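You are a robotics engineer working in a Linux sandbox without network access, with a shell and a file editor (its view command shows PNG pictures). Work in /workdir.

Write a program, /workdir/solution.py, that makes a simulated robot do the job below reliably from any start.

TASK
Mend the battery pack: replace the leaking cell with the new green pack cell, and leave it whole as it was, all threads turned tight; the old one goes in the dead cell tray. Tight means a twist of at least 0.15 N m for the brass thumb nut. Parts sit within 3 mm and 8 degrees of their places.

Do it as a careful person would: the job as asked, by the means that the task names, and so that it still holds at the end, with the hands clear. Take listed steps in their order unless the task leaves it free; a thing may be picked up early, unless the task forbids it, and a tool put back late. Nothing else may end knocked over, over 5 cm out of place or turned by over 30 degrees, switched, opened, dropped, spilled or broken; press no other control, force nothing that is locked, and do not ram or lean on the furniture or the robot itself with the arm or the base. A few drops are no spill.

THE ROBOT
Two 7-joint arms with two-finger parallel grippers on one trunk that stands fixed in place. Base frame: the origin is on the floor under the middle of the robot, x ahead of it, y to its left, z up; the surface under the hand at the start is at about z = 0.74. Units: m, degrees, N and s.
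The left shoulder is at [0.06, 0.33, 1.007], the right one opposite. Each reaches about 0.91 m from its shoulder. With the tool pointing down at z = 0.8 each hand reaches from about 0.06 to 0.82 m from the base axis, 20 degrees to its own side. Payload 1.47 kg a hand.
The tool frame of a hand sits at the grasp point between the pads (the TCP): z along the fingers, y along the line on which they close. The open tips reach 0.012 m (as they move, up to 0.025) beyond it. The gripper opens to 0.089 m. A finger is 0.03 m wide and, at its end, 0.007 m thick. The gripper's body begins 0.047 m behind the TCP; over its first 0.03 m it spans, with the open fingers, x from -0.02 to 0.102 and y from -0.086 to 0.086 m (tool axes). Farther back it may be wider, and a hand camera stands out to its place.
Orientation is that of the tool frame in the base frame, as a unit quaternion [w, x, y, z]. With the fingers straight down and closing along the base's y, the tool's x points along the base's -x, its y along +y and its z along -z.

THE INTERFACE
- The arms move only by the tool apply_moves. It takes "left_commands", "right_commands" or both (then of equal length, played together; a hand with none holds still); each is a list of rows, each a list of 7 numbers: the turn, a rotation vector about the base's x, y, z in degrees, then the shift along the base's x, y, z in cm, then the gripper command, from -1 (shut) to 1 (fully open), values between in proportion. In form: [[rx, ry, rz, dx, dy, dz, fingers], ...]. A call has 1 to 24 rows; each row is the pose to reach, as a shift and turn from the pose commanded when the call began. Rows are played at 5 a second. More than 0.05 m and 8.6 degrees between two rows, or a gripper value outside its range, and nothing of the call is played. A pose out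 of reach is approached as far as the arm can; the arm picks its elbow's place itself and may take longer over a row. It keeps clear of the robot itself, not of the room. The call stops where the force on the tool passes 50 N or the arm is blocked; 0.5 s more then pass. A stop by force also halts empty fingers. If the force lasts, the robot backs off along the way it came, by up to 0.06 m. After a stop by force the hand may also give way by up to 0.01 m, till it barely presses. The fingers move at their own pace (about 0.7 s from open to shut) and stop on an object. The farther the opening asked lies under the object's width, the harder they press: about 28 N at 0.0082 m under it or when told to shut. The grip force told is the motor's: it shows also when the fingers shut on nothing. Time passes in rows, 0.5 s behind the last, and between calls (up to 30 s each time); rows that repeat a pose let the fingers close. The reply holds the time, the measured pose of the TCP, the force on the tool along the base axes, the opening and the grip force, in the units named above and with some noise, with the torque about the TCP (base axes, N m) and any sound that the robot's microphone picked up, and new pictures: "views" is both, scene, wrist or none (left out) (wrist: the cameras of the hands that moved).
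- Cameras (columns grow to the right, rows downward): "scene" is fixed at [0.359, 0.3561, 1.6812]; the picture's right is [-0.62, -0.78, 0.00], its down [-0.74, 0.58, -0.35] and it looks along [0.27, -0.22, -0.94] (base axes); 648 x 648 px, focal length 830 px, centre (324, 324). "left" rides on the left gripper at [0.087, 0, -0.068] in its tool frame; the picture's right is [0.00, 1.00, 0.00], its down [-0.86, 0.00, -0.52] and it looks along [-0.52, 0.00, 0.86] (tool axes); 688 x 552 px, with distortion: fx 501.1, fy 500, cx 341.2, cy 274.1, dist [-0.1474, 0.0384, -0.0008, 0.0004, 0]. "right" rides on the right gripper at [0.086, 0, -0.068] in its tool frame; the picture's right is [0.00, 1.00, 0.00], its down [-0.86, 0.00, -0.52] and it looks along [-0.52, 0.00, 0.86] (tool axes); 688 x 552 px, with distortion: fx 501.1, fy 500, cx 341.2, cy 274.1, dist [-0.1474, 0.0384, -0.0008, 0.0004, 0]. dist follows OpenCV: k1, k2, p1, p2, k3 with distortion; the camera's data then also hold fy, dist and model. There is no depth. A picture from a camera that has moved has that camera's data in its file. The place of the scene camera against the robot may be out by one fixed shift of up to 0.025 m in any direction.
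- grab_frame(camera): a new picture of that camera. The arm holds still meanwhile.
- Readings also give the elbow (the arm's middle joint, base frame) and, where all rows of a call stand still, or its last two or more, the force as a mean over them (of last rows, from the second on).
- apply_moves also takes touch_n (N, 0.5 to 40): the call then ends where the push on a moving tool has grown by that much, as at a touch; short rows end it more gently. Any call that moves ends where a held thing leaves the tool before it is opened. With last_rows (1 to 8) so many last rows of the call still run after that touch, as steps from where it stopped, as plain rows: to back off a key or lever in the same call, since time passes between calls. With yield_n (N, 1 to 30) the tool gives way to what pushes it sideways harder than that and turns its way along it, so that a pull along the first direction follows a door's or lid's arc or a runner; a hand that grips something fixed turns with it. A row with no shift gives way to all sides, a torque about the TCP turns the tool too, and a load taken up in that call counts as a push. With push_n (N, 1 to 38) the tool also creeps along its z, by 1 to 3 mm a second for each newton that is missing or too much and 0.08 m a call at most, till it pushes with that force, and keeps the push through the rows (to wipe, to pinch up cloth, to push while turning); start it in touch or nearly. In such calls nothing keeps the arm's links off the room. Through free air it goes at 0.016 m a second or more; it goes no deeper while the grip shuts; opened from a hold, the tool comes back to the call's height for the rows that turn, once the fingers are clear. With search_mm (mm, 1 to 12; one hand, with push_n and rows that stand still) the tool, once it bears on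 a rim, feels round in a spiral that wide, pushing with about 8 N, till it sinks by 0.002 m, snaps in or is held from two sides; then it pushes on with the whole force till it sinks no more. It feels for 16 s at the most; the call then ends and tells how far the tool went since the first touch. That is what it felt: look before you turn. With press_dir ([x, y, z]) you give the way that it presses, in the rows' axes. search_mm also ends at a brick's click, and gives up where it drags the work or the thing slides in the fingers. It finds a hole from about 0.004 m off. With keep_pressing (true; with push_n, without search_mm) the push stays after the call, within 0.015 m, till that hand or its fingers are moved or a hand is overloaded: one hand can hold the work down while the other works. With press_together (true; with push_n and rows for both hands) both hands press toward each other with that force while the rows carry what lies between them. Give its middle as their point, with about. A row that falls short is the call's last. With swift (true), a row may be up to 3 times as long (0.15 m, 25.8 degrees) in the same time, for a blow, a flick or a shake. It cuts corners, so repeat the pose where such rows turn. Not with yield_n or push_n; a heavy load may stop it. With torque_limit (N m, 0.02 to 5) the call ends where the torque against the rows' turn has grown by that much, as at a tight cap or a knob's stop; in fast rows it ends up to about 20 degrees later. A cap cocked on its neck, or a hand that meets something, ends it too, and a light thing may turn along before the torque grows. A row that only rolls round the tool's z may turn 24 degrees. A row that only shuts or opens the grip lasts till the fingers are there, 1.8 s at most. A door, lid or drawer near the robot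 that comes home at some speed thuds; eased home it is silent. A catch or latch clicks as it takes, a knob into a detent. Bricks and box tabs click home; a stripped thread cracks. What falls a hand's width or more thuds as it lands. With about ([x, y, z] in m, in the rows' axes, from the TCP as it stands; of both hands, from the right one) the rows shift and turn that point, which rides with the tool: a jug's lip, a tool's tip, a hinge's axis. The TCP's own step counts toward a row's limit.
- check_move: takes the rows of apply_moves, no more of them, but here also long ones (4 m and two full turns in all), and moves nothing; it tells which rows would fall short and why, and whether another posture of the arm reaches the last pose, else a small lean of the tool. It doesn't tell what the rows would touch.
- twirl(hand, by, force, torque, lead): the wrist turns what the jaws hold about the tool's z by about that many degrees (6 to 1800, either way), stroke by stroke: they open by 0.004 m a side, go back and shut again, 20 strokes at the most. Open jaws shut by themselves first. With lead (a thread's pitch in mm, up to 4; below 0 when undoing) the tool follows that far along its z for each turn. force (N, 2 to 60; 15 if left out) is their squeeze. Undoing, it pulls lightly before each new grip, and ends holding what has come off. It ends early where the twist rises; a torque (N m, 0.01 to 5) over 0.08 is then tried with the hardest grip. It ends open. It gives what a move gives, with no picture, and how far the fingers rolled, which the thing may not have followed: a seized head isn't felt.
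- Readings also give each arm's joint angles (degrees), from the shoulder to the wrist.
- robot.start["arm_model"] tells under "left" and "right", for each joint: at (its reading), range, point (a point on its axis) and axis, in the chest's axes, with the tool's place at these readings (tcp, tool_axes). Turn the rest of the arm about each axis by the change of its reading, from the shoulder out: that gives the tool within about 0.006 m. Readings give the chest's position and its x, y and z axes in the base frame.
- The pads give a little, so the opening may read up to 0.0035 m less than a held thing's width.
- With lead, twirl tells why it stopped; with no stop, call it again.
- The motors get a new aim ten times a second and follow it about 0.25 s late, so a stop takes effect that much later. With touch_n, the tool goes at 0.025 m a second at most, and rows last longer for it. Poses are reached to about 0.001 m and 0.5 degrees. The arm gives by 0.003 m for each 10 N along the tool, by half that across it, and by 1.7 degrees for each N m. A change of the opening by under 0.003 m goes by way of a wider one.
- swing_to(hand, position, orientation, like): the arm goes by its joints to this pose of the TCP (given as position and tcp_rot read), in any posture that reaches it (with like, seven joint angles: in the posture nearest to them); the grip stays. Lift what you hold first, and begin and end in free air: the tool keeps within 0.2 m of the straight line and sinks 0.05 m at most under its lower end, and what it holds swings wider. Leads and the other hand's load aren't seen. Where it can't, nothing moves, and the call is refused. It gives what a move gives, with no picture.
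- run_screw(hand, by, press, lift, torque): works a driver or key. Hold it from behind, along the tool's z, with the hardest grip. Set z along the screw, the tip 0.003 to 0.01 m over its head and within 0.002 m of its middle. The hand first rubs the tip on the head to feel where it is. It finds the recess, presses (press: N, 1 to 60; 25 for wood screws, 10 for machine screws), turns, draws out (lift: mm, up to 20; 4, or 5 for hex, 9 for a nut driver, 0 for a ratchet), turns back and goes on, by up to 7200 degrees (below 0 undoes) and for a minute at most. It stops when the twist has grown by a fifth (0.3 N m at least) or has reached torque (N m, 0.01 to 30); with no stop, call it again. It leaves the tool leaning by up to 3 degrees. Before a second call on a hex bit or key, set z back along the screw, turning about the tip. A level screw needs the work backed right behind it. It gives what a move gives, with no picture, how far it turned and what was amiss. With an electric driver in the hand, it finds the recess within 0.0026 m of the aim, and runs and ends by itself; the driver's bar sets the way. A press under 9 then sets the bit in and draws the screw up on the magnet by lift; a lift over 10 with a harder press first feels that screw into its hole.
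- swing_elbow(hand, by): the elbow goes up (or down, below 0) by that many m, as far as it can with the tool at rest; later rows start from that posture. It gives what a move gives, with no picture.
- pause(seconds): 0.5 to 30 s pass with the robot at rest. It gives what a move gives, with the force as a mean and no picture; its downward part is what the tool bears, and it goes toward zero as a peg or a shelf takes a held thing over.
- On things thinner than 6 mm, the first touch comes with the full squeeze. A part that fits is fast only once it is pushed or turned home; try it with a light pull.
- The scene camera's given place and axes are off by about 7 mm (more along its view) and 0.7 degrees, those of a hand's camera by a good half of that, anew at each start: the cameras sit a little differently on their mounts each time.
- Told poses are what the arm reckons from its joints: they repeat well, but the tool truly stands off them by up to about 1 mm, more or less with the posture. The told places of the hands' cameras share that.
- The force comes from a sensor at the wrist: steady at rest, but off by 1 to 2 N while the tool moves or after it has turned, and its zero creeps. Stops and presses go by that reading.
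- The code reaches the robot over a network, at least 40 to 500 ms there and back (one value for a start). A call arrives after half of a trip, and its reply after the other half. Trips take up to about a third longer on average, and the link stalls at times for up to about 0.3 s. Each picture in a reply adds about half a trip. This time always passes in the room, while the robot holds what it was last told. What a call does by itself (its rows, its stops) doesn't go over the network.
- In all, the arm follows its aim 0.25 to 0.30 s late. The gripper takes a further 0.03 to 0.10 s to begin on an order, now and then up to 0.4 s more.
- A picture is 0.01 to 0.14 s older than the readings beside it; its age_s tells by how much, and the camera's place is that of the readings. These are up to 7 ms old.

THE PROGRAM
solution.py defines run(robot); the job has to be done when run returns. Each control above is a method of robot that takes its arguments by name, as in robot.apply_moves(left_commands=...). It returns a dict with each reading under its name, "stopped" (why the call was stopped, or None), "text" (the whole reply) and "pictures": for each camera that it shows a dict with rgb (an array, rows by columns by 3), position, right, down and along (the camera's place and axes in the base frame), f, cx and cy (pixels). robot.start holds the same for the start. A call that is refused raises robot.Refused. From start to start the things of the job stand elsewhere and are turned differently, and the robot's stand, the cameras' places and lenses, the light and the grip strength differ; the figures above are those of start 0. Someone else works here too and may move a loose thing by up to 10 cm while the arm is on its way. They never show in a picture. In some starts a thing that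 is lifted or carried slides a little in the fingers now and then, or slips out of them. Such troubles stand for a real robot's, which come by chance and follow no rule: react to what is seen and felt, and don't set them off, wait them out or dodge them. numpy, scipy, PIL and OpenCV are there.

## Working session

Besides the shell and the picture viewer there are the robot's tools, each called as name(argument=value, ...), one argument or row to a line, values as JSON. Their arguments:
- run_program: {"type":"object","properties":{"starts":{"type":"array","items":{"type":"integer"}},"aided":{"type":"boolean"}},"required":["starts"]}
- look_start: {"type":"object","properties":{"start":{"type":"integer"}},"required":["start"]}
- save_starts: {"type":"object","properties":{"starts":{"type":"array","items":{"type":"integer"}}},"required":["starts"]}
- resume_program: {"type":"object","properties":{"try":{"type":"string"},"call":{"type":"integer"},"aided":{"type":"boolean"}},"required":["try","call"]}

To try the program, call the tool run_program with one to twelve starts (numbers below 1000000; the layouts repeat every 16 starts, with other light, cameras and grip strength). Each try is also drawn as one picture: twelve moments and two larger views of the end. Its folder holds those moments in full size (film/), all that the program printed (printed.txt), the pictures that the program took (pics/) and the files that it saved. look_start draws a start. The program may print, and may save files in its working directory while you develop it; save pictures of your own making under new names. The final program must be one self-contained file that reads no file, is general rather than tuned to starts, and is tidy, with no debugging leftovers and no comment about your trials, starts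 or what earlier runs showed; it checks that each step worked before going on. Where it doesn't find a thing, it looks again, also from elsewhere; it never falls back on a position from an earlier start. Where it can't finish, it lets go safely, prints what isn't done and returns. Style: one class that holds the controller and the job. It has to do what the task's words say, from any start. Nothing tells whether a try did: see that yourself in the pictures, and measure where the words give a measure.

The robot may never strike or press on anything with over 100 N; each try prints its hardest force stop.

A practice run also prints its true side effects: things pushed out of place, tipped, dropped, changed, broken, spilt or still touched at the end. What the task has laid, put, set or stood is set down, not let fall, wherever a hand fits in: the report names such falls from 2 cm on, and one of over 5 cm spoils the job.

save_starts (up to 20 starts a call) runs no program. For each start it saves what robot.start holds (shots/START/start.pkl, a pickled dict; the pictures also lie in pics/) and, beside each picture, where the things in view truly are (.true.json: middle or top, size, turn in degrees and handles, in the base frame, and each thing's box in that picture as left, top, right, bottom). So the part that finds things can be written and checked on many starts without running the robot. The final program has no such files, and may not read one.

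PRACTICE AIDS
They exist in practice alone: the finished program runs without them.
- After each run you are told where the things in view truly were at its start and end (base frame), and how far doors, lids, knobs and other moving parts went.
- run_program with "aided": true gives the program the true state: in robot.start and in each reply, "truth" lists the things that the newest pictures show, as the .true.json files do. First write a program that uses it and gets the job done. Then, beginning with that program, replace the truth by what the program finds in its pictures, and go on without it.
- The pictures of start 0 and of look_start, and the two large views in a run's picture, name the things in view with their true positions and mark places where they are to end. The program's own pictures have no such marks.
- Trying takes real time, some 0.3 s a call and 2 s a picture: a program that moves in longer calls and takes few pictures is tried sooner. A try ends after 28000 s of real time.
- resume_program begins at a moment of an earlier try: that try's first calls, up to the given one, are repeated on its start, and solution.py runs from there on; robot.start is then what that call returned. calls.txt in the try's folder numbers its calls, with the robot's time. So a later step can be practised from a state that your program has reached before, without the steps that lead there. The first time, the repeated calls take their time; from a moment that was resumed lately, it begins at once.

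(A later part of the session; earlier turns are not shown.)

```bash
cd /workdir; cat src/c_see.py src/d_map.py
```

```text
    # Where things are

    def pose(self, thing):
        if thing.on == 'pack':
            return self.base.place @ thing.place
        return self.hand() @ thing.place if thing.on == 'hand' else thing.place

    def leave(self, thing, on):
        """Notes that a thing now rests, where it is, on the table, the pack or who knows what."""
        pose = self.pose(thing)
        thing.on, thing.place = on, inv(self.base.place) @ pose if on == 'pack' else pose
        if thing is self.held:
            self.held = None

    def note(self, thing, pose):
        """Notes that a loose thing was found in this pose, if there is one; tells whether there is."""
        if pose is not None:
            thing.on, thing.place, thing.lost = 'table', pose, False
        return pose is not None

    def lowest(self, thing, pose):
        """The height over the table of the thing's lowest point in that pose."""
        return min(placed(pose, solid)[:, 2].min() for solid, _ in thing.shape) - self.table

    def upright(self, part):
        """Whether a part stands flat on the table."""
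        return abs(placed(self.pose(part), part.body * (1, 1, 0))[:, 2] - self.table).max() < 0.003

    def group(self, thing):
        """The thing and all that moves with it."""
        return [thing] + [part for part in self.things if thing is self.base and part.on == 'pack']

    def solids(self, things):
        return [(placed(self.pose(thing), solid), colour)
                for thing in things if thing.on for solid, colour in thing.shape]

    def others(self, things):
        everything = self.things + [self.right_hand] * bool(self.right_hand)
        return [other for other in everything if not any(other is thing for thing in things)]

    # Seeing

    def snap(self):
        picture = self.call('grab_frame', camera='left')['pictures']['left']
        camera = frame(*picture['position'])
        axes = np.transpose([picture['right'], picture['down'], picture['along']])
        camera[:3, :3] = Rotation.from_matrix(axes).as_matrix()
        fingers = [placed(self.hand(), solid)
                   for solid in hand_solids(self.reading['left_grip_width'])[:8]]
        return SimpleNamespace(
            rgb=picture['rgb'].astype(np.float32), camera=camera, fingers=fingers, mixes={},
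            focus=np.array([picture['f'], picture.get('fy', picture['f'])]),
            centre=np.array([picture['cx'], picture['cy']]),
            dist=np.array(picture.get('dist', np.zeros(5))))

    def project(self, view, points, mount=None):
        camera = view.camera @ (self.mount if mount is None else mount)
        local = (points - camera[:3, 3]) @ camera[:3, :3]
        x, y = np.moveaxis(local[..., :2] / np.maximum(local[..., 2:], 0.005), -1, 0)
        square = np.minimum(x * x + y * y, 1.5)
        k1, k2, p1, p2, k3 = view.dist
        scale = 1 + square * (k1 + square * (k2 + square * k3))
        x_near, y_near = np.clip(x, -1.2, 1.2), np.clip(y, -1.2, 1.2)
        cross = 2 * x_near * y_near
        bent = [x * scale + p1 * cross + p2 * (square + 2 * x_near ** 2),
                y * scale + p2 * cross + p1 * (square + 2 * y_near ** 2)]
        return np.stack(bent, -1) * view.focus + view.centre

    def on_level(self, view, pixels, height):
        """The places at that height over the table which the pixels show."""
        camera = view.camera @ self.mount
        flat = (np.reshape(pixels, (-1, 1, 2)) - view.centre) / view.focus
        flat = cv2.undistortPoints(flat, np.eye(3), view.dist)[:, 0]
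        rays = np.c_[flat, np.ones(len(flat))] @ camera[:3, :3].T
        drop = self.table + height - camera[2, 3]
        return camera[:2, 3] + rays[:, :2] * drop / np.minimum(rays[:, 2:], -0.05)

    def outline(self, view, solid):
        """Points about four pixels apart on a solid's silhouette, and its direction there."""
        camera = view.camera @ self.mount
        local = (solid - camera[:3, 3]) @ camera[:3, :3]
        flat = local[:, :2] / np.maximum(local[:, 2:], 0.005) * view.focus
        hull = cv2.convexHull(flat.astype(np.float32), returnPoints=False).ravel()
        ahead = np.roll(hull, -1)
        counts = np.clip(norm(flat[ahead] - flat[hull], axis=1) // 4, 1, 60).astype(int)
        sides = np.repeat(solid[ahead] - solid[hull], counts, 0)
        shares = np.concatenate([(np.arange(count) + 0.5) / count for count in counts])
        return np.repeat(solid[hull], counts, 0) + sides * shares[:, None], sides

    def paint(self, mask, pixels, rim=0):
        polygon = [np.round(np.clip(pixels, -9999, 9999)).astype(np.int32)]
        cv2.fillPoly(mask, polygon, 1)
        if rim:
            cv2.polylines(mask, polygon, True, 1, 2 * rim)

    def covered(self, view, solids, rim=0):
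        """The mask of the pixels that the solids take up."""
        mask = np.zeros(view.rgb.shape[:2], np.uint8)
        for solid in solids:
            self.paint(mask, self.project(view, self.outline(view, solid)[0]), rim)
        return mask > 0

    def tinted(self, view, colour):
        """The mask of the pixels that have this colour."""
        if 'hsv' not in view.mixes:
            even = cv2.GaussianBlur(view.rgb * self.white.astype(np.float32), (0, 0), 1)
            view.mixes['hsv'] = cv2.split(cv2.cvtColor(even, cv2.COLOR_RGB2HSV))
        hue, saturation, value = view.mixes['hsv']
        if colour == 'dark':
            return value < 85
        _, (low, high), least = COLOURS[colour]
        return ((hue - low) % 360 < high - low) & (saturation > least) & (value > 25)

    def edges(self, view, pose, shape, front, reach):
        """Looks across the unhidden outline of a shape for the edges of its colours.

        Gives for each point of the outline: the point, the outward direction in the picture,
        the pixel of the edge, whether there is one and whether the point can be seen.
        """
        hidden = self.covered(view, view.fingers, 7).astype(np.uint8)
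        own, size = np.zeros_like(hidden), np.array(hidden.shape[::-1])
        middle = shape[0][0].mean(0)
        centre = placed(pose, middle)
        facing = np.sign(pose[:3, 2] @ (view.camera[:3, 3] - centre))
        layers = [(centre[2] + np.max(facing * (solid - middle)[:, 2]), placed(pose, solid), colour, own)
                  for solid, colour in shape]
        layers += [(solid[:, 2].max(), solid, None, hidden) for solid in front]
        marks = []
        for _, solid, colour, mask in sorted(layers, key=lambda layer: -layer[0]):
            points, sides = self.outline(view, solid)
            pixels = self.project(view, points)
            if colour:
                along = self.project(view, points + 1e-3 * sides) - pixels
                out = along[:, ::-1] * (1, -1) / (norm(along, axis=1, keepdims=True) + 1e-12)
                column, row = np.clip(pixels, 0, size - 1).astype(int).T
                inside = np.all((pixels > 3) & (pixels < size - 4), 1)
                offset, found = self.steepest(view, colour, pixels, out, reach)
                mark = (points, out, pixels + out * offset[:, None], found,
                        inside & (hidden[row, column] == 0))
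                marks.append([entry[own[row, column] == 0] for entry in mark])
            self.paint(mask, pixels, 2)
        return [np.concatenate(column) for column in zip(*marks)]

    def steepest(self, view, colour, pixels, out, reach):
        """How far out from each pixel the colour falls off most, and whether it clearly does."""
        if colour not in view.mixes:
            mix = view.rgb @ (COLOURS[colour][0] * self.white).astype(np.float32)
            view.mixes[colour] = cv2.GaussianBlur(mix, (0, 0), 0.8)
        offsets = np.arange(-reach - 2, reach + 3)
        grid = (pixels[:, None] + out[:, None] * offsets[:, None]).astype(np.float32)
        line = cv2.remap(view.mixes[colour], grid, None, cv2.INTER_LINEAR,
                         borderMode=cv2.BORDER_REPLICATE)
        fall = (line[:, :-2] - line[:, 2:]) / 2
        best = np.argmax(fall[:, 1:-1], 1) + 1
        before, peak, after = (fall[np.arange(len(fall)), best + k] for k in (-1, 0, 1))
        fine = np.clip((before - after) / np.minimum(2 * (before - 2 * peak + after), -1e-6), -1, 1)
        return best - 1 - reach + fine, (peak > 4) & (peak >= before) & (peak >= after)

    def fit(self, things, views, slack, start=None, mount_slack=(0,) * 6, reaches=(16, 8, 4, 3)):
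        """Shifts a rigid group of things until its outlines lie on the edges in the views.

        Gives the first thing's pose, the share of the visible outline that lies on an edge, the
        share of the outline that is visible and a score by which to compare fits. With
        mount_slack it also corrects the camera.
        """
        first = things[0]
        start = self.pose(first) if start is None else start
        shape = [(placed(np.eye(4) if thing is first else thing.place, solid), colour)
                 for thing in things for solid, colour in thing.shape]
        front = [solid for solid, _ in self.solids(self.others(things))]
        mount, scale = self.mount, np.r_[slack, mount_slack]
        state, nudges = np.zeros(12), 1e-3 * np.eye(12)[scale > 0]
        axes = frame(*placed(start, first.middle), np.degrees(np.arctan2(-start[0, 1], start[1, 1])))
        rest = inv(axes) @ start

        def poses(state):
            return axes @ frame(*(state * scale)[:6]) @ rest, mount @ frame(*(state * scale)[6:])

        def misses(state):
            pose, camera = poses(state)
            return np.concatenate([
                ((self.project(view, placed(pose, points), camera) - edge) * out).sum(1)
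                for view, (points, out, edge) in zip(views, marks)])

        for reach in reaches:
            pose, self.mount = poses(state)
            marks, visible = [], []
            for view in views:
                points, out, edge, found, seen = self.edges(view, pose, shape, front, reach)
                used = found & seen
                marks.append((placed(inv(pose), points[used]), out[used], edge[used]))
                visible += list(seen)
            for soft in (reach, reach / 3, max(reach / 8, 0.6)):
                miss = misses(state)
                slope = np.array([misses(state + nudge) - miss for nudge in nudges]) * 1e3
                weighted = slope / (1 + (miss / soft) ** 2)
                state[scale > 0] -= np.linalg.solve(weighted @ slope.T + 4 * np.eye(len(slope)),
                                                    weighted @ miss + 4 * state[scale > 0])
        pose, self.mount = poses(state)
        hits = np.sum(abs(misses(state)) < 1.5)
        return SimpleNamespace(pose=pose, support=hits / max(np.sum(visible), 25),
                               seen=np.mean(visible), score=hits - 0.3 * np.sum(visible))

    def patches(self, thing, view, colour):
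        """The mask of the pixels in a colour that no other known thing accounts for."""
        same = [solid for solid, tint in self.solids(self.others(self.group(thing))) if tint == colour]
        return self.tinted(view, colour) & ~self.covered(view, same + view.fingers, 4)

    def guesses(self, thing, view):
        """Poses in which the thing could stand on the table, from patches of its colour and size."""
        shell = self.cover if thing is self.base and self.cover.on == 'pack' else thing
        mask = self.patches(thing, view, shell.colour).astype(np.uint8)
        mask = cv2.morphologyEx(mask, cv2.MORPH_CLOSE, np.ones((5, 5)))
        body = shell.body if shell is thing else placed(shell.place, shell.body)
        size, middle = np.ptp(body, axis=0), (body.min(0) + body.max(0)) / 2
        wanted = np.sort(size[:2])
        for contour in cv2.findContours(mask, cv2.RETR_EXTERNAL, cv2.CHAIN_APPROX_NONE)[0]:
            places = self.on_level(view, contour, middle[2]).astype(np.float32)
            centre, sides, angle = cv2.minAreaRect(places)
            if np.all((np.sort(sides) > 0.65 * wanted) & (np.sort(sides) < 1.3 * wanted + size[2])):
                angle += 90 * (sides[0] < sides[1])
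                for turn in (0, 180) if wanted[1] > 1.3 * wanted[0] else (0, 90, 180, 270):
                    yield frame(*centre, self.table, angle + turn) @ frame(-middle[0])

    def find(self, thing, views, least=0.55):
        """The pose of a thing that stands anywhere on the table in the views, or None."""
        inland = self.distances(self.ground)
        fits = [self.fit(self.group(thing), [view], thing.slack, guess)
                for view in views for guess in self.guesses(thing, view)
                if inland[self.cell_of(guess[:3, 3])] < thing.body[:, 1].max() + 0.015]
        fits = [fit for fit in fits if fit.support > least and fit.seen > 0.5]
        return max(fits, key=lambda fit: fit.support * (1 + fit.seen)).pose if fits else None

    def likelihood(self, part, view):
        """For each pixel, how much it speaks for or against showing the part."""
        weights = np.select([self.covered(view, view.fingers, 4), self.tinted(view, part.colour)],
                            [0, 0.3], -1).astype(np.float32)
        mask = self.patches(part, view, part.colour).astype(np.uint8)
        largest = norm(np.ptp(part.body, axis=0)) * view.focus[0] / (view.camera[2, 3] - self.table - 0.1)
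        for contour in cv2.findContours(mask, cv2.RETR_EXTERNAL, cv2.CHAIN_APPROX_NONE)[0]:
            if 5 < np.ptp(contour, axis=0).max() < largest:
                cv2.fillConvexPoly(weights, cv2.convexHull(contour), 1)
        return cv2.GaussianBlur(weights, (0, 0), 2)

    def tumbles(self, part, views):
        """Poses at any height and tilt in which a part covers patches of its colour in all views."""
        random, body = np.random.default_rng(self.attempt), part.body - part.middle
        ends, radius = body[random.integers(len(body), size=(2, 80))], norm(body, axis=1).max()
        points = ends[0] + (ends[1] - ends[0]) * random.random((80, 1)) ** 3
        tops = np.maximum(self.relief(self.others([part])), np.minimum(self.room, 0.03))
        tops = cv2.dilate(tops, np.ones((int(2 * radius / MAP_CELL),) * 2)) + 0.008
        offshore = self.distances(self.ground) > 0.03
        weights, seeds = [self.likelihood(part, view) for view in views], []
        for view, weight in zip(views, weights):
            pixels = np.argwhere(weight > 0.5)[:, ::-1]
            if len(pixels):
                heights = part.middle[2] + np.maximum(random.uniform(-0.04, 0.08, (1500, 1)), 0)
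                places = self.on_level(view, random.choice(pixels, 1500), heights)
                seeds += list(np.c_[places, self.table + heights, random.uniform(0, 360, 1500)])

        def rate(rows):
            turns = Rotation.from_euler('ZYX', rows[:, 3:], degrees=True).as_matrix()
            low = rows[:, 2] + (turns[:, 2] @ body.T).min(1) - self.table
            rows[:, 2] += np.clip(low, 0, tops[self.cell_of(rows)]) - low
            world = rows[:, None, :3] + points @ turns.transpose(0, 2, 1)
            return -1e3 * offshore[self.cell_of(rows)] + sum(
                cv2.remap(weight, self.project(view, world).astype(np.float32), None, cv2.INTER_NEAREST).mean(1)
                / norm(rows[:, :3] - view.camera[:3, 3], axis=1) for view, weight in zip(views, weights))

        for pitch in part.rests if seeds else ():
            rows = np.c_[seeds, np.tile((pitch, 0), (len(seeds), 1))]
            rows = rows[np.argsort(-rate(rows))[:100:5]]
            for spread in 0.75 ** np.arange(12):
                steps = random.normal(size=(len(rows), 60, 6)) * random.integers(2, size=(len(rows), 60, 6))
                steps[:, 0] = 0
                brood = rows[:, None] + steps * spread * (*[0.25 * radius] * 3, 15, 120 * radius, 120 * radius)
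                rows = brood[range(len(rows)), rate(brood.reshape(-1, 6)).reshape(-1, 60).argmax(1)]
            rows = rows[np.argsort(-rate(rows))[:10:2]]
            for row, turn in product(rows[rate(rows) > 0], (0, 180)):
                yield frame(*row) @ frame(yaw=turn) @ frame(*-part.middle)

    def locate(self, part, views):
        """The pose of a part that lies anyhow in the views, or None."""
        fits = [self.fit([part], views, FALLEN, start, reaches=(24, 16, 8, 4, 3))
                for start in self.tumbles(part, views)]
        fits = [fit for fit in fits
                if fit.support > 0.5 and fit.seen > 0.3 and self.lowest(part, fit.pose) > -0.0025]
        if not fits:
            return None
        pose = max(fits, key=lambda fit: fit.score).pose
        if part.slender:
            pose = frame(*placed(pose, part.middle), *figures(pose)[3:5]) @ frame(*-part.middle)
        return pose
    # The map

    def cell_of(self, points):
        index = np.floor((points[..., :2] - MAP_CORNER) / MAP_CELL).astype(int)
        return tuple(np.moveaxis(np.clip(index, 0, np.array(MAP_SHAPE) - 1), -1, 0))

    def distances(self, mask):
        """How far each cell of the map is from the mask."""
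        return cv2.distanceTransform((~mask).astype(np.uint8), cv2.DIST_L2, 3) * MAP_CELL

    def balance(self, views):
        """Sets the gains that make the table a medium grey."""
        pixels = np.vstack([cv2.blur(view.rgb, (7, 7))[::7, ::7].reshape(-1, 3) for view in views])
        pixels = pixels[(pixels.min(1) > 0.7 * pixels.max(1)) & (pixels.mean(1) > 60)]
        tint = np.median(pixels / pixels[:, 1:2], 0)
        self.white = 150 / np.median(pixels[:, 1]) / tint

    def bare(self, view):
        """The mask of the pixels that show the bare table."""
        even = view.rgb * self.white.astype(np.float32)
        red, green, blue = cv2.split(np.log(cv2.GaussianBlur(even, (0, 0), 2.5) + 6))
        sharp = cv2.GaussianBlur(even[..., 1], (0, 0), 1.2)
        rough = cv2.morphologyEx(sharp, cv2.MORPH_GRADIENT, np.ones((3, 3))) > 0.14 * sharp
        grey = (abs(red - blue) < 0.04) & (abs(red + blue - 2 * green) < 0.06)
        mask = (grey & (sharp > 70) & (sharp < 240) & ~rough).astype(np.uint8)
        mask = cv2.morphologyEx(mask, cv2.MORPH_OPEN, np.ones((9, 9)))
        _, labels, stats, _ = cv2.connectedComponentsWithStats(mask)
        large = (stats[:, cv2.CC_STAT_AREA] > 12000)[labels] & (mask > 0)
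        return cv2.erode(large.astype(np.uint8), np.ones((5, 5))) > 0

    def carve(self, views):
        """Maps the bare table, and how high all else can be, from the sight lines to the table."""
        rows, columns = np.mgrid[1:MAP_SHAPE[0]:3, 1:MAP_SHAPE[1]:3]
        places = MAP_CORNER + (np.dstack([rows, columns]) + 0.5) * MAP_CELL
        room = np.ones(rows.shape, np.float32)
        for view in views:
            bare = self.bare(view).astype(np.uint8)
            for height in np.arange(0, min(0.25, view.camera[2, 3] - self.table - 0.05), 0.01):
                points = np.dstack([places, np.full(rows.shape, self.table + height)])
                pixels = self.project(view, points).astype(np.float32)
                free = cv2.remap(bare, pixels, None, cv2.INTER_NEAREST) > 0
                room[free] = np.minimum(room[free], height)
        ground = cv2.morphologyEx((room == 0).astype(np.uint8), cv2.MORPH_OPEN, np.ones((2, 2)))
        labels = cv2.connectedComponents(ground)[1]
        ground = (ground > 0) & (labels == np.argmax(np.bincount(labels.ravel(), ground.ravel())))
        columns = np.flatnonzero(ground.sum(0) > 5)
        if not len(columns):
            raise RuntimeError('the table is not to be seen')
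        self.wall = MAP_CORNER[1] + 3 * MAP_CELL * (columns[-1] + 1)
        for column in columns:
            room[:np.argmax(ground[:, column]), column] = 0
        # Left of the table is a wall. Elsewhere only the leaflet, which leans back, is taller
        # than the instruments.
        room[:, :columns[0]] = INSTRUMENT_HEIGHT
        slope = room.copy()
        for row in range(1, len(room)):
            slope[row] = np.minimum(slope[row], slope[row - 1] + 3 * MAP_CELL * LEAFLET_SLOPE)
        limit = np.clip(slope, INSTRUMENT_HEIGHT, LEAFLET_HEIGHT)
        room[:, :columns[-1] + 1] = np.minimum(room, limit)[:, :columns[-1] + 1]
        self.ground, self.room = (np.kron(coarse, np.ones((3, 3), coarse.dtype))
                                  for coarse in (ground, room))
        taken = self.distances(self.relief(self.things) > 0)
        self.ground |= taken == 0
        self.room[taken < 0.012] = 0

    def relief(self, things):
        """The heights of the things' tops, as a map."""
        heights = np.zeros(MAP_SHAPE, np.float32)
        for thing in things:
            layer = np.zeros(MAP_SHAPE, np.float32)
            for solid, _ in self.solids([thing]):
                hull = cv2.convexHull(np.transpose(self.cell_of(solid)[::-1]).astype(np.int32))
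                cv2.fillConvexPoly(layer, hull, float(solid[:, 2].max() - self.table))
            heights = np.maximum(heights, layer)
        return heights
```

```bash
cd /workdir; cat src/e_plan.py
```

```text
    # Planning

    def field(self, things):
        """For each level over the map, how far it is to the things or to anything else there."""
        heights = np.maximum(self.room, self.relief(things))
        levels = [self.distances(heights > 0)]
        for level in range(1, LEVELS):
            levels.append(np.minimum(self.distances(heights > level * LEVEL_STEP),
                                     levels[-1] + 0.8 * LEVEL_STEP))
        return np.array(levels)

    def clearance(self, field, poses, points):
        """How far the points stay clear at each pose; below zero the more of them run in."""
        results = [np.zeros(0)]
        for chunk in np.array_split(np.reshape(poses, (-1, 4, 4)), len(poses) // 400 + 1):
            world = chunk[:, None, :3, 3] + points @ chunk[:, :3, :3].transpose(0, 2, 1)
            level = np.clip((world[..., 2] - self.table) // LEVEL_STEP, 0, len(field) - 1)
            gaps = field[(level.astype(int), *self.cell_of(world))]
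            results.append(gaps.min(1) - 0.2 * (gaps == 0).mean(1))
        return np.concatenate(results)

    def reach(self, poses, side='left'):
        """How much farther the arm could stretch at each pose."""
        axis = poses[:, :3, 2]
        gap = SHOULDERS[side] - poses[:, :3, 3] - WRIST_HEIGHT * axis
        across = norm(np.cross(gap, axis), axis=1) - WRIST_OFFSET
        return ARM_LENGTH - np.hypot(across, (gap * axis).sum(1))

    def merit(self, field, poses, points, enough=0.015):
        """Rates poses of the left hand by their clearance, reach, lean and the wrist's ease."""
        poses = np.array(poses)
        yaw = np.degrees(np.arctan2(poses[:, 1, 0], poses[:, 0, 0]))
        yaw = (yaw - LEAST_YAW['left']) % 360 + LEAST_YAW['left']
        strain = abs(yaw - np.clip(yaw, WORKING_YAWS[0], WORKING_YAWS[-1]))
        wrist = self.wall - 0.095 - poses[:, 1, 3] - WRIST_HEIGHT * poses[:, 1, 2]
        spare = np.min([self.clearance(field, poses, points), self.reach(poses), wrist], 0)
        # The wrist copes best with a steep lean when it lies to the right of the fingers.
        lean = norm(poses[:, :2, 2], axis=1)
        awkward = np.maximum(lean - 0.45, 0) * (lean + poses[:, 1, 2])
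        return np.minimum(spare, enough) - 4e-4 * strain - 0.01 * lean - 0.1 * awkward

    def body(self, opening, load=None):
        """Points of the hand, and of a thing with the given pose in it."""
        points = [lattice(hand_solids(opening))]
        if load:
            thing, place = load
            points.append(placed(place, lattice([solid for solid, _ in thing.shape])))
        return np.vstack(points)

    def choose(self, poses, merits):
        """The best pose that the left hand can get to, passing over those of earlier attempts."""
        order = np.argsort(-merits)[:12]
        good = np.sum(merits[order] >= min(merits.max() - 0.004, 0.004))
        for index in np.roll(order, -(self.attempt // 2 % good)):
            if self.can_reach(left=poses[index]):
                return poses[index]
        return poses[order[0]]

    def travel(self, goal):
        """Takes the left hand up, over and down to goal by a short way that is clear."""
        start = self.hand()
        if norm((goal - start)[:2, 3]) < 0.006 and norm((goal - start)[:3, :3]) < 0.1:
            self.move(goal)
            return
        field = self.field(self.others([self.held]))
        points = self.body(self.reading['left_grip_width'], self.held and (self.held, self.held.place))
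        routes = []
        for height in (0.07, 0.1, 0.13, 0.16, 0.2, 0.26, 0.33):
            first, last = (raised(pose, max(self.table + height - pose[2, 3], 0))
                           for pose in (start, goal))
            middle = (first + last)[:3, 3] / 2
            for spot in (None, first[:3, 3], last[:3, 3], middle, (0.48, 0.22, middle[2])):
                turning = [] if spot is None else [frame(*spot, *figures(pose)[3:])
                                                   for pose in (first, last)]
                stops = [first, *turning, last]
                path = np.array([pose for leg in zip(stops, stops[1:])
                                 for pose in self.between(*leg, step=0.02)])
                spare = min(self.clearance(field, path, points).min(), self.reach(path).min() + 0.01)
                cost = 2e-5 * len(path) + 0.003 * height
                routes.append((min(spare, 0.02) - cost, stops))
        for stop in max(routes, key=lambda route: route[0])[1] + [goal]:
            if norm(stop - self.hand()) > 0.015:
                self.move(stop, step=0.014 if self.held else 0.03)

    def viewpoint(self, place, height, yaws=WORKING_YAWS):
        """A clear pose of the left hand, that high over the table, with the place in view."""
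        poses = [frame(*place[:2, 3], self.table + height, yaw, lean) @ frame(0.05 - 0.35 * height)
                 for yaw in yaws for lean in (0, 20)]
        turns = np.array([abs(self.yaw(pose) - self.yaw(self.hand())) for pose in poses])
        merits = self.merit(self.field(self.others([self.held])), poses, self.body(0.04), 0.03)
        return poses[np.argmax(merits - 1e-5 * turns)]

    def grasps(self, thing):
        """The poses in which the hand can take a thing, and a price for each."""
        pose = self.pose(thing)
        if thing.colour == 'brass' and pose[2, 2] < 0.95:
            return self.tipping_grasps(thing)
        yaws = range(0, 360, 30) if thing.colour == 'brass' else (0, 180)
        leans = (0, -10, 10, -20, 20) if thing.on == 'table' and thing.slender else (0,)
        fallen = thing.on == 'table' and thing.slender and not self.upright(thing)
        shifts = np.ptp(thing.body[:, 0]) * np.array((0, -0.15, 0.15, -0.3, 0.3) if fallen else (0,))
        ways = np.array(list(product(shifts, yaws, leans)))
        return pose @ np.array([frame(shift, 0, thing.grip - FINGERTIP, yaw, lean) @ frame(z=FINGERTIP)
                                for shift, yaw, lean in ways]), 0.05 * abs(ways[:, 0])

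    def tipping_grasps(self, nut):
        """Leaning grasps on a toppled nut, priced by the tilt that is left when it is set down."""
        pose = self.pose(nut)
        centre, low = placed(pose, nut.middle), self.table + self.lowest(nut, pose)
        heading = np.degrees(np.arctan2(pose[1, 2], pose[0, 2]))
        poses = []
        for turn, lean in product(range(0, 360, 30 if pose[2, 2] < -0.95 else 180), (-20, 0, 50)):
            tip = frame(*centre, heading + turn, lean) @ frame(-0.003 - 1e-4 * lean)
            height = max(low + 0.0015 + 0.015 * abs(tip[2, 0]), centre[2] - 0.004)
            poses.append(tip @ frame(z=FINGERTIP + (height - tip[2, 3]) / tip[2, 2]))
        pitches = np.array([pitch_of(inv(hand) @ pose) for hand in poses])
        return np.array(poses), 4e-4 * abs(pitches + np.clip(-pitches, *LEAN_RANGE))

    def grasp(self, thing, fitting=False):
        """The hand's pose on a thing, in the thing's axes; with fitting, good for its place too."""
        (poses, prices), points = self.grasps(thing), self.body(thing.opening)
        ignored = self.group(self.base if thing.on == 'pack' else thing)
        merits = self.merit(self.field(self.others(ignored)), poses, points) - prices
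        if fitting:
            around = self.field(self.others([thing, *self.group(self.base)]))
            merits += self.merit(around, self.base.place @ thing.home @ inv(self.pose(thing)) @ poses, points)
        turns = np.array([abs(self.yaw(pose) - self.yaw(self.hand())) for pose in poses])
        return inv(self.pose(thing)) @ self.choose(poses, merits - 2e-6 * turns)

    def stances(self):
        """Poses of the right hand with its fingertips in a corner of the open pack, best first."""
        corners = [(x * sign_x, y * sign_y, PACK_FLOOR) for x, y, sign_x, sign_y
                   in product((0.05, 0.056), (0.031, 0.038), (-1, 1), (-1, 1))]
        poses = np.array([
            frame(*tip, azimuth + 180 - 90 * side, 0, lean * side) @ frame(z=FINGERTIP)
            for tip, azimuth, lean, side in product(
                placed(self.base.place, np.array(corners)), range(-180, -74, 15), (35, 42, 50), (1, -1))])
        lids = [thing for thing in (self.cover, *self.nuts) if thing.on == 'pack']
        field, points = self.field(self.others([*lids, self.right_hand])), self.body(0)
        high = points[points[:, 2] > 0.02]
        tips = self.clearance(field, poses, points)
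        rest = np.minimum(*(self.clearance(field, poses @ frame(z=back), high) for back in (0, 0.07)))
        left = cKDTree(np.vstack([
            placed(self.base.place @ part.home @ frame(z=part.grip), lattice(hand_solids(part.opening)[:-1]))
            for part in (self.board, *self.bars)]))
        merits = (2 * np.minimum(tips, 0.004) + np.minimum(rest, 0.012)
                  + np.minimum(self.reach(poses, 'right'), 0.02) - 0.006 * poses[:, 1, 2])
        best = np.argsort(-merits)[:200]
        gaps = np.array([left.query(placed(poses[index], high[::3]))[0].min() for index in best])
        return poses[best[np.argsort(-merits[best] - 0.3 * np.minimum(gaps, 0.04))]]

    def parking(self, thing):
        """Poses of the hand that set the thing down on free table, and their merits."""
        things = self.others([thing]) + [obstacle([box(0.055, 0.04, 0, 0.04)], self.pose(self.new_cell))]
        if self.old_cell.on in (None, 'pack') and not self.right_hand:
            things.append(obstacle(hand_solids(0), self.stances()[0]))
        if self.cover.on == 'pack' and thing is not self.cover and self.new_cell.on != 'pack':
            poses, merits = self.parking(self.cover)
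            things.append(obstacle([box(0.085, 0.072, 0, 0.07)], poses[np.argmax(merits)]))
        in_hand = thing.place if thing is self.held else frame(z=-thing.grip)
        lean = frame(pitch=np.clip(-pitch_of(in_hand), *LEAN_RANGE))
        low = self.table + self.lowest(thing, lean @ in_hand)
        hand = frame(*-placed(lean @ in_hand, thing.middle)[:2], -low) @ lean
        footprint = lattice([thing.body * (1, 1, 0)])
        free = self.distances(~self.ground | (self.relief(things) > 0))
        places = MAP_CORNER + MAP_CELL * (5 * np.argwhere(free[::5, ::5] > footprint[:, 1].max()) + 0.5)
        places = places[(places[:, 0] > 0.3) & (places[:, 1] > self.base.place[1, 3] - 0.2)]
        spots = np.repeat([frame(z=self.table, yaw=yaw) for yaw in range(0, 360, 15)], len(places), 0)
        spots[:, :2, 3] = np.tile(places, (24, 1))
        offset = spots[:, :2, 3] - self.base.place[:2, 3]
        bother = 0.03 * norm(offset, axis=1) + 0.03 * np.maximum(-offset[:, 1], 0)
        margins = np.minimum(self.clearance(free[None], spots, footprint), 0.02) - bother
        best = np.argsort(-margins)[:1500]
        poses = spots[best] @ hand
        merits = self.merit(self.field(things), poses, self.body(thing.opening + 0.01), 0.02)
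        turns = abs(np.array([self.yaw(pose) for pose in poses]) - self.yaw(self.hand()))
        return poses, merits + margins[best] - 5e-6 * turns

    def sweep(self, nut):
        """The widest range of yaws through which the hand can turn on a nut."""
        centre = (self.base.place @ nut.home @ frame(z=nut.grip))[:3, 3]
        merits = self.merit(self.field(self.others([nut, *self.group(self.base)])),
                            [frame(*centre, yaw) for yaw in WORKING_YAWS], self.body(nut.opening))
        clear = merits >= min(0.008, np.median(merits))
        runs = np.split(WORKING_YAWS[clear], np.flatnonzero(np.diff(np.flatnonzero(clear)) > 1) + 1)
        widest = max(runs, key=len)
        if len(widest) < 4:
            raise RuntimeError('there is no room to turn the thumb nut')
        return float(widest[0]), float(widest[-1])
```

```bash
cd /workdir; cat src/f_job.py src/z_run.py
```

```text
    # Keeping track

    def look(self, thing, view=None):
        """Measures a loose thing anew; tells how far from its last place it now is."""
        before, view = thing.place, view or self.snap()
        fit = self.fit(self.group(thing), [view], thing.slack)
        if fit.support > 0.3:
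            thing.place = fit.pose
        elif thing.rests or not self.note(thing, self.find(thing, [view])):
            thing.lost = True
            raise RuntimeError(f'the {thing.name} is not where it was')
        return apart(before, thing.place)

    def examine(self, thing, place):
        """Looks for a thing about a place from up to three sides; tells whether it is there."""
        sides, views = np.array_split(WORKING_YAWS, 3), []
        for yaws in sorted(sides, key=lambda yaws: abs(yaws.mean() - self.yaw(self.hand()))):
            self.travel(self.viewpoint(place, 0.2, yaws[2:5]))
            views.append(self.snap())
            if not thing.rests and self.note(thing, self.find(thing, views[-1:])):
                return True
        return bool(thing.rests) and self.note(thing, self.locate(thing, views))

    def search(self, thing):
        """Looks for a thing about its last place, then from all the lookouts."""
        self.fingers(0.06)
        if thing.rests:
            self.leave(thing, None)
        thing.lost = True
        if thing.place is not None and self.examine(thing, thing.place):
            return
        for lookout in LOOKOUTS:
            self.travel(lookout)
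            place = (self.locate if thing.rests else self.find)(thing, [self.snap()])
            if place is not None and self.examine(thing, place):
                return
        raise RuntimeError(f'the {thing.name} is nowhere to be seen')

    def retrace(self, part):
        """Finds a lost part and tells apart whether it stands on the table or sits in its place."""
        self.search(part)
        x, y, z = (inv(self.base.place @ part.home) @ part.place)[:3, 3]
        if self.upright(part):
            part.place = frame(*part.place[:2, 3], self.table, self.yaw(part.place))
        elif np.hypot(x, y) < 0.003 and z < part.entry - 0.004 and part.place[2, 2] > 0.99:
            part.on, part.place = 'pack', raised(part.home, max(z, 0))

    def gauge(self, view):
        """Measures how the held thing sits in the fingers, in which it may have slid."""
        slides = [(0, 0), *product((0, -0.006, 0.006), (-0.004, -0.009, -0.014))]
        still, *slid = [self.fit([self.held], [view], IN_HAND, self.hand() @ frame(x, 0, z) @ self.held.place)
                        for x, z in slides]
        best = max(slid, key=lambda fit: fit.score)
        fit = best if best.score > still.score + 0.15 * abs(still.score) + 6 else still
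        if fit.support > 0.3:
            self.held.place = inv(self.hand()) @ fit.pose

    def gap(self, part):
        """How far a part is above its place in the pack."""
        return (inv(self.base.place @ part.home) @ self.pose(part))[2, 3]

    def share(self, view, solid, mask):
        """How much of a solid's picture lies in the mask."""
        inside = self.covered(view, [solid]) & ~self.covered(view, view.fingers, 7)
        return (inside & mask).sum() / max(inside.sum(), 1)

    # Handling

    def reach_for(self, thing, fitting=False):
        """Brings the open fingers round a thing, following it if it has moved."""
        loose = self.base if thing.on == 'pack' else thing
        self.fingers(thing.opening + 0.01 * (self.lowest(thing, self.pose(thing)) < 0.003))
        grasp = self.grasp(thing, fitting)
        for _ in range(5):
            self.travel(raised(self.pose(thing) @ grasp, 0.065))
            moved = self.look(loose)
            if moved < 0.015:
                self.settle(raised(self.pose(thing) @ grasp, 0.065))
                touched = self.creep(self.pose(thing) @ grasp)
                moved = self.look(loose)
                if moved < 0.003:
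                    if not touched:
                        self.settle(self.pose(thing) @ grasp)
                    elif apart(self.hand(), self.pose(thing) @ grasp) > 0.003:
                        thing.lost = loose is thing
                        raise RuntimeError(f'something is in the way of the {thing.name}')
                    return
                self.move(raised(self.hand(), 0.065))
            if moved > 0.015:
                grasp = self.grasp(thing, fitting)
        raise RuntimeError(f'the {thing.name} keeps moving')

    def grip(self, thing):
        self.fingers(0)
        if abs(self.reading['left_grip_width'] - thing.width) > 0.004:
            self.fingers(thing.opening)
            thing.lost = True
            raise RuntimeError(f'the fingers missed the {thing.name}')

    def take(self, thing):
        """Notes that the gripped thing now goes with the hand, square between the fingers."""
        place = inv(self.hand()) @ self.pose(thing)
        thing.place = frame(place[0, 3], 0, place[2, 3], 0, pitch_of(place)) @ frame(yaw=180 * (place[1, 1] < 0))
        thing.on, self.held = 'hand', thing

    def release(self, on):
        thing = self.held
        self.leave(thing, on)
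        self.fingers(thing.opening)

    def pick_up(self, part, fitting=False):
        """Takes a part from the table or out of the pack and lifts it clear."""
        if part.on == 'pack' and part.clipped:
            self.hold_down(part)
        if part.on == 'pack' and part.colour == 'brass':
            self.unscrew(part)
        else:
            self.reach_for(part, fitting)
            self.grip(part)
        start, load = self.hand(), self.load()
        height = 0.03 if self.lowest(part, self.pose(part)) < 0.003 else PACK_TOP + 0.012
        self.take(part)
        if self.feel(0.02, 20) or self.load() - load > 2.5:
            self.creep(start)
            self.release('pack')
            raise RuntimeError(f'the {part.name} does not come off')
        self.move(raised(self.hand(), max(height - self.lowest(part, self.pose(part)), 0)), step=0.012)

    def set_down(self, goal):
        """Lowers the held thing until it rests, with the hand near goal, and lets go."""
        thing = self.held
        spot = goal @ thing.place
        self.travel(raised(goal, 0.035))
        self.gauge(self.snap())
        goal = spot @ inv(thing.place)
        self.settle(raised(goal, 0.035))
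        if self.creep(raised(goal, 0.014)):
            self.ground &= self.relief([thing]) == 0
            raise RuntimeError(f'there is no room to set the {thing.name} down')
        if not self.feel(-0.026, 2.5):
            raise RuntimeError(f'the {thing.name} found nothing to rest on')
        self.release('table')
        thing.place = spot
        self.move(raised(self.hand(), 0.04), step=0.015)

    def park(self):
        """Sets the held part down on free table, as nearly upright as the hand can lean."""
        part = self.held
        self.gauge(self.snap())
        self.set_down(self.choose(*self.parking(part)))
        part.lost = part.place[2, 2] < 0.999
        part.place = frame(*part.place[:2, 3], self.table, self.yaw(part.place))

    def hold_down(self, part):
        """Has the right hand press on the pack's floor, out of the way of the part's grasp."""
        def grasp():
            return self.pose(part) @ self.grasp(part)

        if self.right_hand and self.can_reach(left=grasp()):
            return
        self.let_up()
        self.travel(self.viewpoint(self.base.place, 0.2))
        self.look(self.base)
        for stance in self.stances()[self.attempt::4][:15]:
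            self.right_hand = obstacle(hand_solids(0), stance)
            if self.can_reach(left=grasp(), right=stance):
                break
        else:
            self.right_hand = None
            raise RuntimeError('the right hand cannot get at the pack')
        self.opening['right'] = 0
        behind = raised(stance @ frame(z=0.13), 0.03)
        for stop in (raised(behind, 0.1), behind, raised(stance @ frame(z=0.02), 0.03)):
            self.move(stop, 'right')
        if self.creep(raised(stance, 0.012), 'right') or not self.feel(-0.018, 3, 'right'):
            self.let_up()
            raise RuntimeError("the right hand missed the pack's floor")
        self.play([((0, 0, 0), (0, 0, 0))] * 6, 'right',
                  push_n=30, press_dir=[0, 0, -1], keep_pressing=True)

    def let_up(self):
        if self.right_hand:
            stance = self.right_hand.place
            behind = raised(stance @ frame(z=0.13), 0.04)
            self.play([((0, 0, 0), (0, 0, rise)) for rise in np.arange(1, 10) * 0.005], 'right')
            for stop in (behind, raised(behind, 0.1), RIGHT_REST):
                self.move(stop, 'right')
            self.right_hand = None

    def seat(self, part):
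        """Brings the held part down on its place in the pack and pushes it home."""
        slack = THREAD_LENGTH + 0.0025 if part.colour == 'brass' else 0.003
        for nudge in ((0, 0), (0, 0), (0.0015, 0), (-0.0015, 0), (0, 0.0015), (0, -0.0015)):
            home = frame(*nudge) @ part.home

            def goal(rise):
                return raised(self.base.place @ home @ inv(part.place), rise)

            high, low = PACK_TOP + 0.012 - home[2, 3], part.entry + 0.003
            self.travel(goal(high))
            self.aim(part)
            self.settle(goal(high))
            if not self.creep(goal(low)):
                self.aim(part)
                self.settle(goal(low))
                self.feel(-low - 0.003 - part.force / 1500, part.force)
                if self.gap(part) < slack:
                    return
            self.move(raised(self.hand(), high - self.gap(part)), step=0.008)
        raise RuntimeError(f'the {part.name} does not go into its place')

    def aim(self, part):
        """Measures the held part and, unless that hides it, the pack."""
        view = self.snap()
        self.gauge(view)
        if part is not self.cover:
            self.look(self.base, view)
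        if part.colour == 'brass':
            # The cover has play, so it doesn't tell exactly where the studs are.
            cover, fit = self.pose(self.cover), self.fit([self.studs], [view], self.studs.slack, reaches=(8, 4, 3))
            if fit.support > 0.4:
                self.base.place, self.cover.place = fit.pose, inv(fit.pose) @ cover

    def touch_top(self, part, force):
        """Presses on a part with the shut fingertips; gives the height of its top over the due one."""
        top = part.home @ frame(z=max(solid[:, 2].max() for solid, _ in part.shape) + FINGERTIP)
        goal = frame(*(self.base.place @ top)[:3, 3], self.yaw(self.hand()))
        self.move(raised(goal, 0.012))
        self.fingers(0)
        if not self.feel(-0.02 - force / 1500, force):
            raise RuntimeError(f'the {part.name} is not to be felt')
        height = (self.hand() - goal)[2, 3]
        self.move(raised(goal, 0.02), step=0.01)
        return height

    def confirm(self, part):
        """Feels whether a part is all the way down in its place."""
        height = self.touch_top(part, part.force)
        part.seated = -0.003 < height < 0.0012
        part.place = part.home if part.seated else raised(part.home, max(height, 0))
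        if not part.seated:
            raise RuntimeError(f'the {part.name} does not sit in its place')

    def wind_up(self, nut, first, last):
        """Brings the open fingers round a nut at the first yaw, ready to turn to the last."""
        self.reach_for(nut)
        yaw = self.yaw(self.hand())
        self.tuck([self.hand() @ frame(yaw=stop - yaw)
                   for stop in (*np.linspace(yaw, first, 20), *np.linspace(first, last, 20))])
        self.roll(first - yaw)

    def unscrew(self, nut):
        """Turns a nut off its stud and ends holding it."""
        low, high = self.sweep(nut)
        self.wind_up(nut, low, high)
        lead = (high - low) / 360 * THREAD_PITCH
        for stroke in range(int(2 * THREAD_LENGTH / lead)):
            self.grip(nut)
            rise = min(lead, THREAD_LENGTH - self.gap(nut))
            self.roll(high - low, rise, 18 if stroke else 12)
            nut.place = raised(nut.place, rise)
            if self.gap(nut) > THREAD_LENGTH - 1e-5:
                load = self.load()
                if not self.feel(0.004, 2) and self.load() - load < 1:
                    nut.place = raised(nut.place, 0.004)
                    return
                self.settle(raised(self.hand(), (self.pose(nut) - self.hand())[2, 3] + nut.grip))
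            self.fingers(nut.opening)
            self.roll(low - self.yaw(self.hand()))
        raise RuntimeError('the thumb nut does not come loose')

    def screw(self, nut):
        """Turns a nut on its stud down until it is tight."""
        low, high = self.sweep(nut)
        stroke = min(high - low, 180)
        first = (low + high + stroke) / 2
        self.wind_up(nut, first, first - stroke)
        for _ in range(int(1.6 * THREAD_LENGTH / THREAD_PITCH * 360 / stroke)):
            reply = self.call('twirl', hand='left', by=stroke, force=60, torque=TIGHT,
                              lead=THREAD_PITCH * 1000)
            self.opening['left'] = self.reading['left_grip_width']
            if 'torque asked' in (reply['stopped'] or ''):
                break
            self.roll(first - self.yaw(self.hand()))
        else:
            nut.seated = False
        self.fingers(nut.opening)
        self.move(raised(self.hand(), 0.04))
        nut.place = nut.home if nut.seated else nut.place
        self.search(self.base)
        if not nut.seated:
            raise RuntimeError('the thumb nut does not get tight')
        self.travel(raised(self.pose(nut) @ self.grasp(nut), 0.04))
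        self.confirm(nut)

    def slide(self, goal):
        """Slides the closed pack over the table by its handle."""
        self.reach_for(self.cover)
        self.grip(self.cover)
        self.move(goal @ inv(self.base.place) @ self.hand(), step=0.004)
        self.base.place = goal
        self.fingers(self.cover.opening)
        self.move(raised(self.hand(), 0.065))
        self.look(self.base)

    # The steps of the job

    def survey(self):
        """Maps the table, finds the things and learns how the camera sits on the hand."""
        self.move(RIGHT_REST, 'right')
        lookouts = [frame(0.02 * np.sin(2 * self.attempt), -0.01 * self.attempt) @ pose for pose in LOOKOUTS]
        self.move(raised(self.hand(), max(1.06 - self.hand()[2, 3], 0)))
        self.move(frame(0.42, 0.26, 1.1, self.yaw(self.hand()) - self.reading['left_joint angles'][6] / 15))
        x, y, z, w = Rotation.from_matrix(lookouts[0][:3, :3] @ TOOL_TO_HAND).as_quat()
        self.call('swing_to', hand='left', position=lookouts[0][:3, 3].tolist(),
                  orientation=[float(w), float(x), float(y), float(z)], like=LEFT_POSTURE)
        self.fingers(FULL_OPENING)
        views = []
        for lookout in lookouts:
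            self.move(lookout)
            views.append(self.snap())
        self.balance(views)
        self.base.on, self.base.place = 'table', frame(z=-1)
        self.carve(views)
        if not self.note(self.base, self.find(self.base, views, 0.4)):
            raise RuntimeError('the pack is nowhere to be seen')
        self.carve(views)
        near = []
        for yaws in np.array_split(WORKING_YAWS, 3):
            self.travel(self.viewpoint(self.base.place, 0.17, [yaws[len(yaws) // 2]]))
            near.append(self.snap())
        self.calibrate(near, views)
        self.travel(raised(self.pose(self.cover) @ self.grasp(self.cover), 0.05))
        self.table += self.touch_top(self.cover, 2.5)
        self.base.place[2, 3] = self.table
        self.calibrate(near, views)
        self.carve(views + near)
        for thing in (self.tray, self.new_cell):
            if not self.note(thing, self.find(thing, views + near)):
                self.search(thing)
        self.carve(views + near)
        self.origin = self.base.place

    def calibrate(self, near, far):
        """Fits the pack's place and the camera's mount to several views at once."""
        for views in (near, near + far):
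            fit = self.fit(self.group(self.base), views, STANDING, mount_slack=ON_MOUNT)
            self.base.place = fit.pose
        if fit.support < 0.6:
            self.mount = np.eye(4)
            raise RuntimeError('the views of the pack do not agree')

    def draw_near(self):
        """Slides the pack a little toward the shoulder if the arm barely reaches a nut."""
        shifts = np.array([shift for shift in product(np.arange(-6, 7) * 0.005, repeat=2) if norm(shift) < 0.034])
        places = np.array([frame(*shift) @ self.origin for shift in shifts])
        reach = np.min([self.reach(places @ nut.home @ frame(z=nut.grip + 0.02)) for nut in self.nuts], 0)
        room = self.clearance(self.field(self.others(self.group(self.base))), places,
                              lattice([self.base.body]))
        best = np.argmax(np.minimum(reach, 0.015) + np.minimum(room, 0.004) - 0.1 * norm(shifts, axis=1))
        if shifts[best].any():
            self.slide(places[best])

    def push_back(self):
        """Slides the pack back to where it stood if the work has shifted or turned it."""
        x, y, _, yaw, _, _ = figures(inv(self.origin) @ self.base.place)
        if np.hypot(x, y) > 0.012 or abs(yaw) > 8:
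            self.slide(self.origin)

    def take_off(self, part):
        """Sees to it that a part stands upright on the table, wherever it is now."""
        for _ in range(7):
            if part.lost:
                self.retrace(part)
            if self.upright(part):
                return
            self.pick_up(part)
            self.park()
        raise RuntimeError(f'the {part.name} does not stand upright')

    def inspect_cells(self):
        """Finds which cell leaks and which way round each one lies, by its red band."""
        self.fingers(0.06)
        self.travel(self.viewpoint(self.base.place, 0.14 + 0.01 * self.attempt))
        view = self.snap()
        self.look(self.base, view)
        (body, _), (band, _) = CELL['shape']
        slots = []
        for y in SLOTS:
            homes = [frame(0, y, 0.012, yaw) for yaw in (0, 180)]
            red = [self.share(view, placed(self.base.place @ home, band), self.tinted(view, 'red'))
                   for home in homes]
            home = homes[np.argmax(red)]
            green = self.share(view, placed(self.base.place @ home, body), self.tinted(view, 'green'))
            slots.append((green, abs(red[0] - red[1]), home))
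        slots.sort(key=lambda slot: slot[0])
        if slots[0][0] > slots[1][0] / 2 or slots[0][1] < 0.1:
            raise RuntimeError('the leaking cell cannot be told from the others')
        for cell, (_, _, home) in zip((self.old_cell, *self.good_cells), slots):
            cell.on, cell.home, cell.place = 'pack', home, home
        self.new_cell.home = self.old_cell.home

    def discard(self, cell):
        """Lays the cell in the tray."""
        if cell.on != 'pack' and self.in_tray(cell):
            return
        if cell.lost:
            self.retrace(cell)
        self.pick_up(cell)
        self.let_up()
        self.travel(self.viewpoint(self.tray.place, 0.15))
        self.look(self.tray)
        level = TRAY_FLOOR + CELL_RADIUS
        poses = np.array([
            self.tray.place @ frame(x, 0, level + 0.033 * np.sin(np.radians(abs(pitch))), yaw, pitch, roll)
            @ frame(z=-CELL_RADIUS) @ inv(cell.place)
            for x, yaw, pitch, roll in product((0, -0.014, 0.014), (0, 180), (0, -10, 10, -18, 18), (0, -8, 8))])
        field = self.field(self.others([cell, self.tray]))
        self.set_down(self.choose(poses, self.merit(field, poses, self.body(cell.opening))))
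        if not self.in_tray(cell):
            cell.lost = True
            raise RuntimeError('the leaking cell is not in the tray')

    def in_tray(self, cell):
        self.fingers(0.06)
        self.travel(self.viewpoint(self.tray.place, 0.15))
        view = self.snap()
        self.look(self.tray, view)
        floor = placed(self.tray.place, TRAY['shape'][1][0])
        return self.share(view, floor, self.tinted(view, cell.colour)) > 0.07

    def put_on(self, part):
        """Fits a part into the pack; one that sits wrong from an earlier attempt comes off first."""
        self.take_off(part)
        self.let_up()
        if part is self.cover:
            self.travel(self.viewpoint(self.base.place, 0.14))
            self.look(self.base)
        self.pick_up(part, fitting=True)
        if part.colour == 'brass':
            yaw = np.mean(self.sweep(part)) + figures(part.place)[3] - figures(self.base.place)[3]
            part.home = frame(*part.home[:3, 3], yaw)
        self.seat(part)
        self.release('pack')
        if part.colour == 'brass':
            part.place, part.seated = raised(part.home, self.gap(part)), True
        else:
            part.place = part.home
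            self.confirm(part)

    def fasten(self, nut):
        if not nut.seated:
            self.put_on(nut)
        self.screw(nut)

    def withdraw(self):
        self.let_up()
        self.move(raised(self.hand(), max(self.table + 0.2 - self.hand()[2, 3], 0)))

    def recover(self):
        """Frees the hands, and finds the pack and the tray again if they have gone missing."""
        if not self.held and self.opening['left'] == 0:
            self.fingers(self.reading['left_grip_width'] + 0.005)
        self.move(raised(self.hand(), max(self.table + 0.17 - self.hand()[2, 3], 0)), step=0.01)
        self.let_up()
        if self.held:
            part = self.held
            self.park()
            part.lost = True
        for thing in (self.base, self.tray):
            if thing.lost:
                self.search(thing)

    def steps(self):
        layers = [*self.nuts, self.cover, self.board, *self.bars]
        return [
            ('look the table over', self.survey),
            ('draw the pack near', self.draw_near),
            *[(f'take off the {part.name}', partial(self.take_off, part)) for part in layers],
            ('find the leaking cell', self.inspect_cells),
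            ('put the leaking cell in the tray', partial(self.discard, self.old_cell)),
            *[(f'fit the {part.name}', partial(self.put_on, part))
              for part in (self.new_cell, *self.bars, self.board, self.cover)],
            *[('tighten the thumb nut', partial(self.fasten, nut)) for nut in (*self.nuts, self.nuts[0])],
            ('push the pack back', self.push_back),
            ('draw the hands back', self.withdraw)]

    def persist(self, label, step):
        """Runs a step until it works, eight times at the most; tells whether it did."""
        for self.attempt in range(8):
            try:
                if self.attempt:
                    self.recover()
                step()
                return True
            except (RuntimeError, self.robot.Refused) as trouble:
                print(f'Trying to {label}: {trouble}')
        return False

    def mend(self):
        steps = self.steps()
        while steps and self.persist(*steps[0]):
            steps.pop(0)
        if steps:
            self.persist('let go', self.give_up)
            print('Not done:', ', '.join(label for label, _ in steps))
        else:
            print('The pack is mended.')

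    def give_up(self):
        self.base.lost = self.tray.lost = False
        self.recover()
        self.withdraw()
def run(robot):
    PackMender(robot).mend()
```

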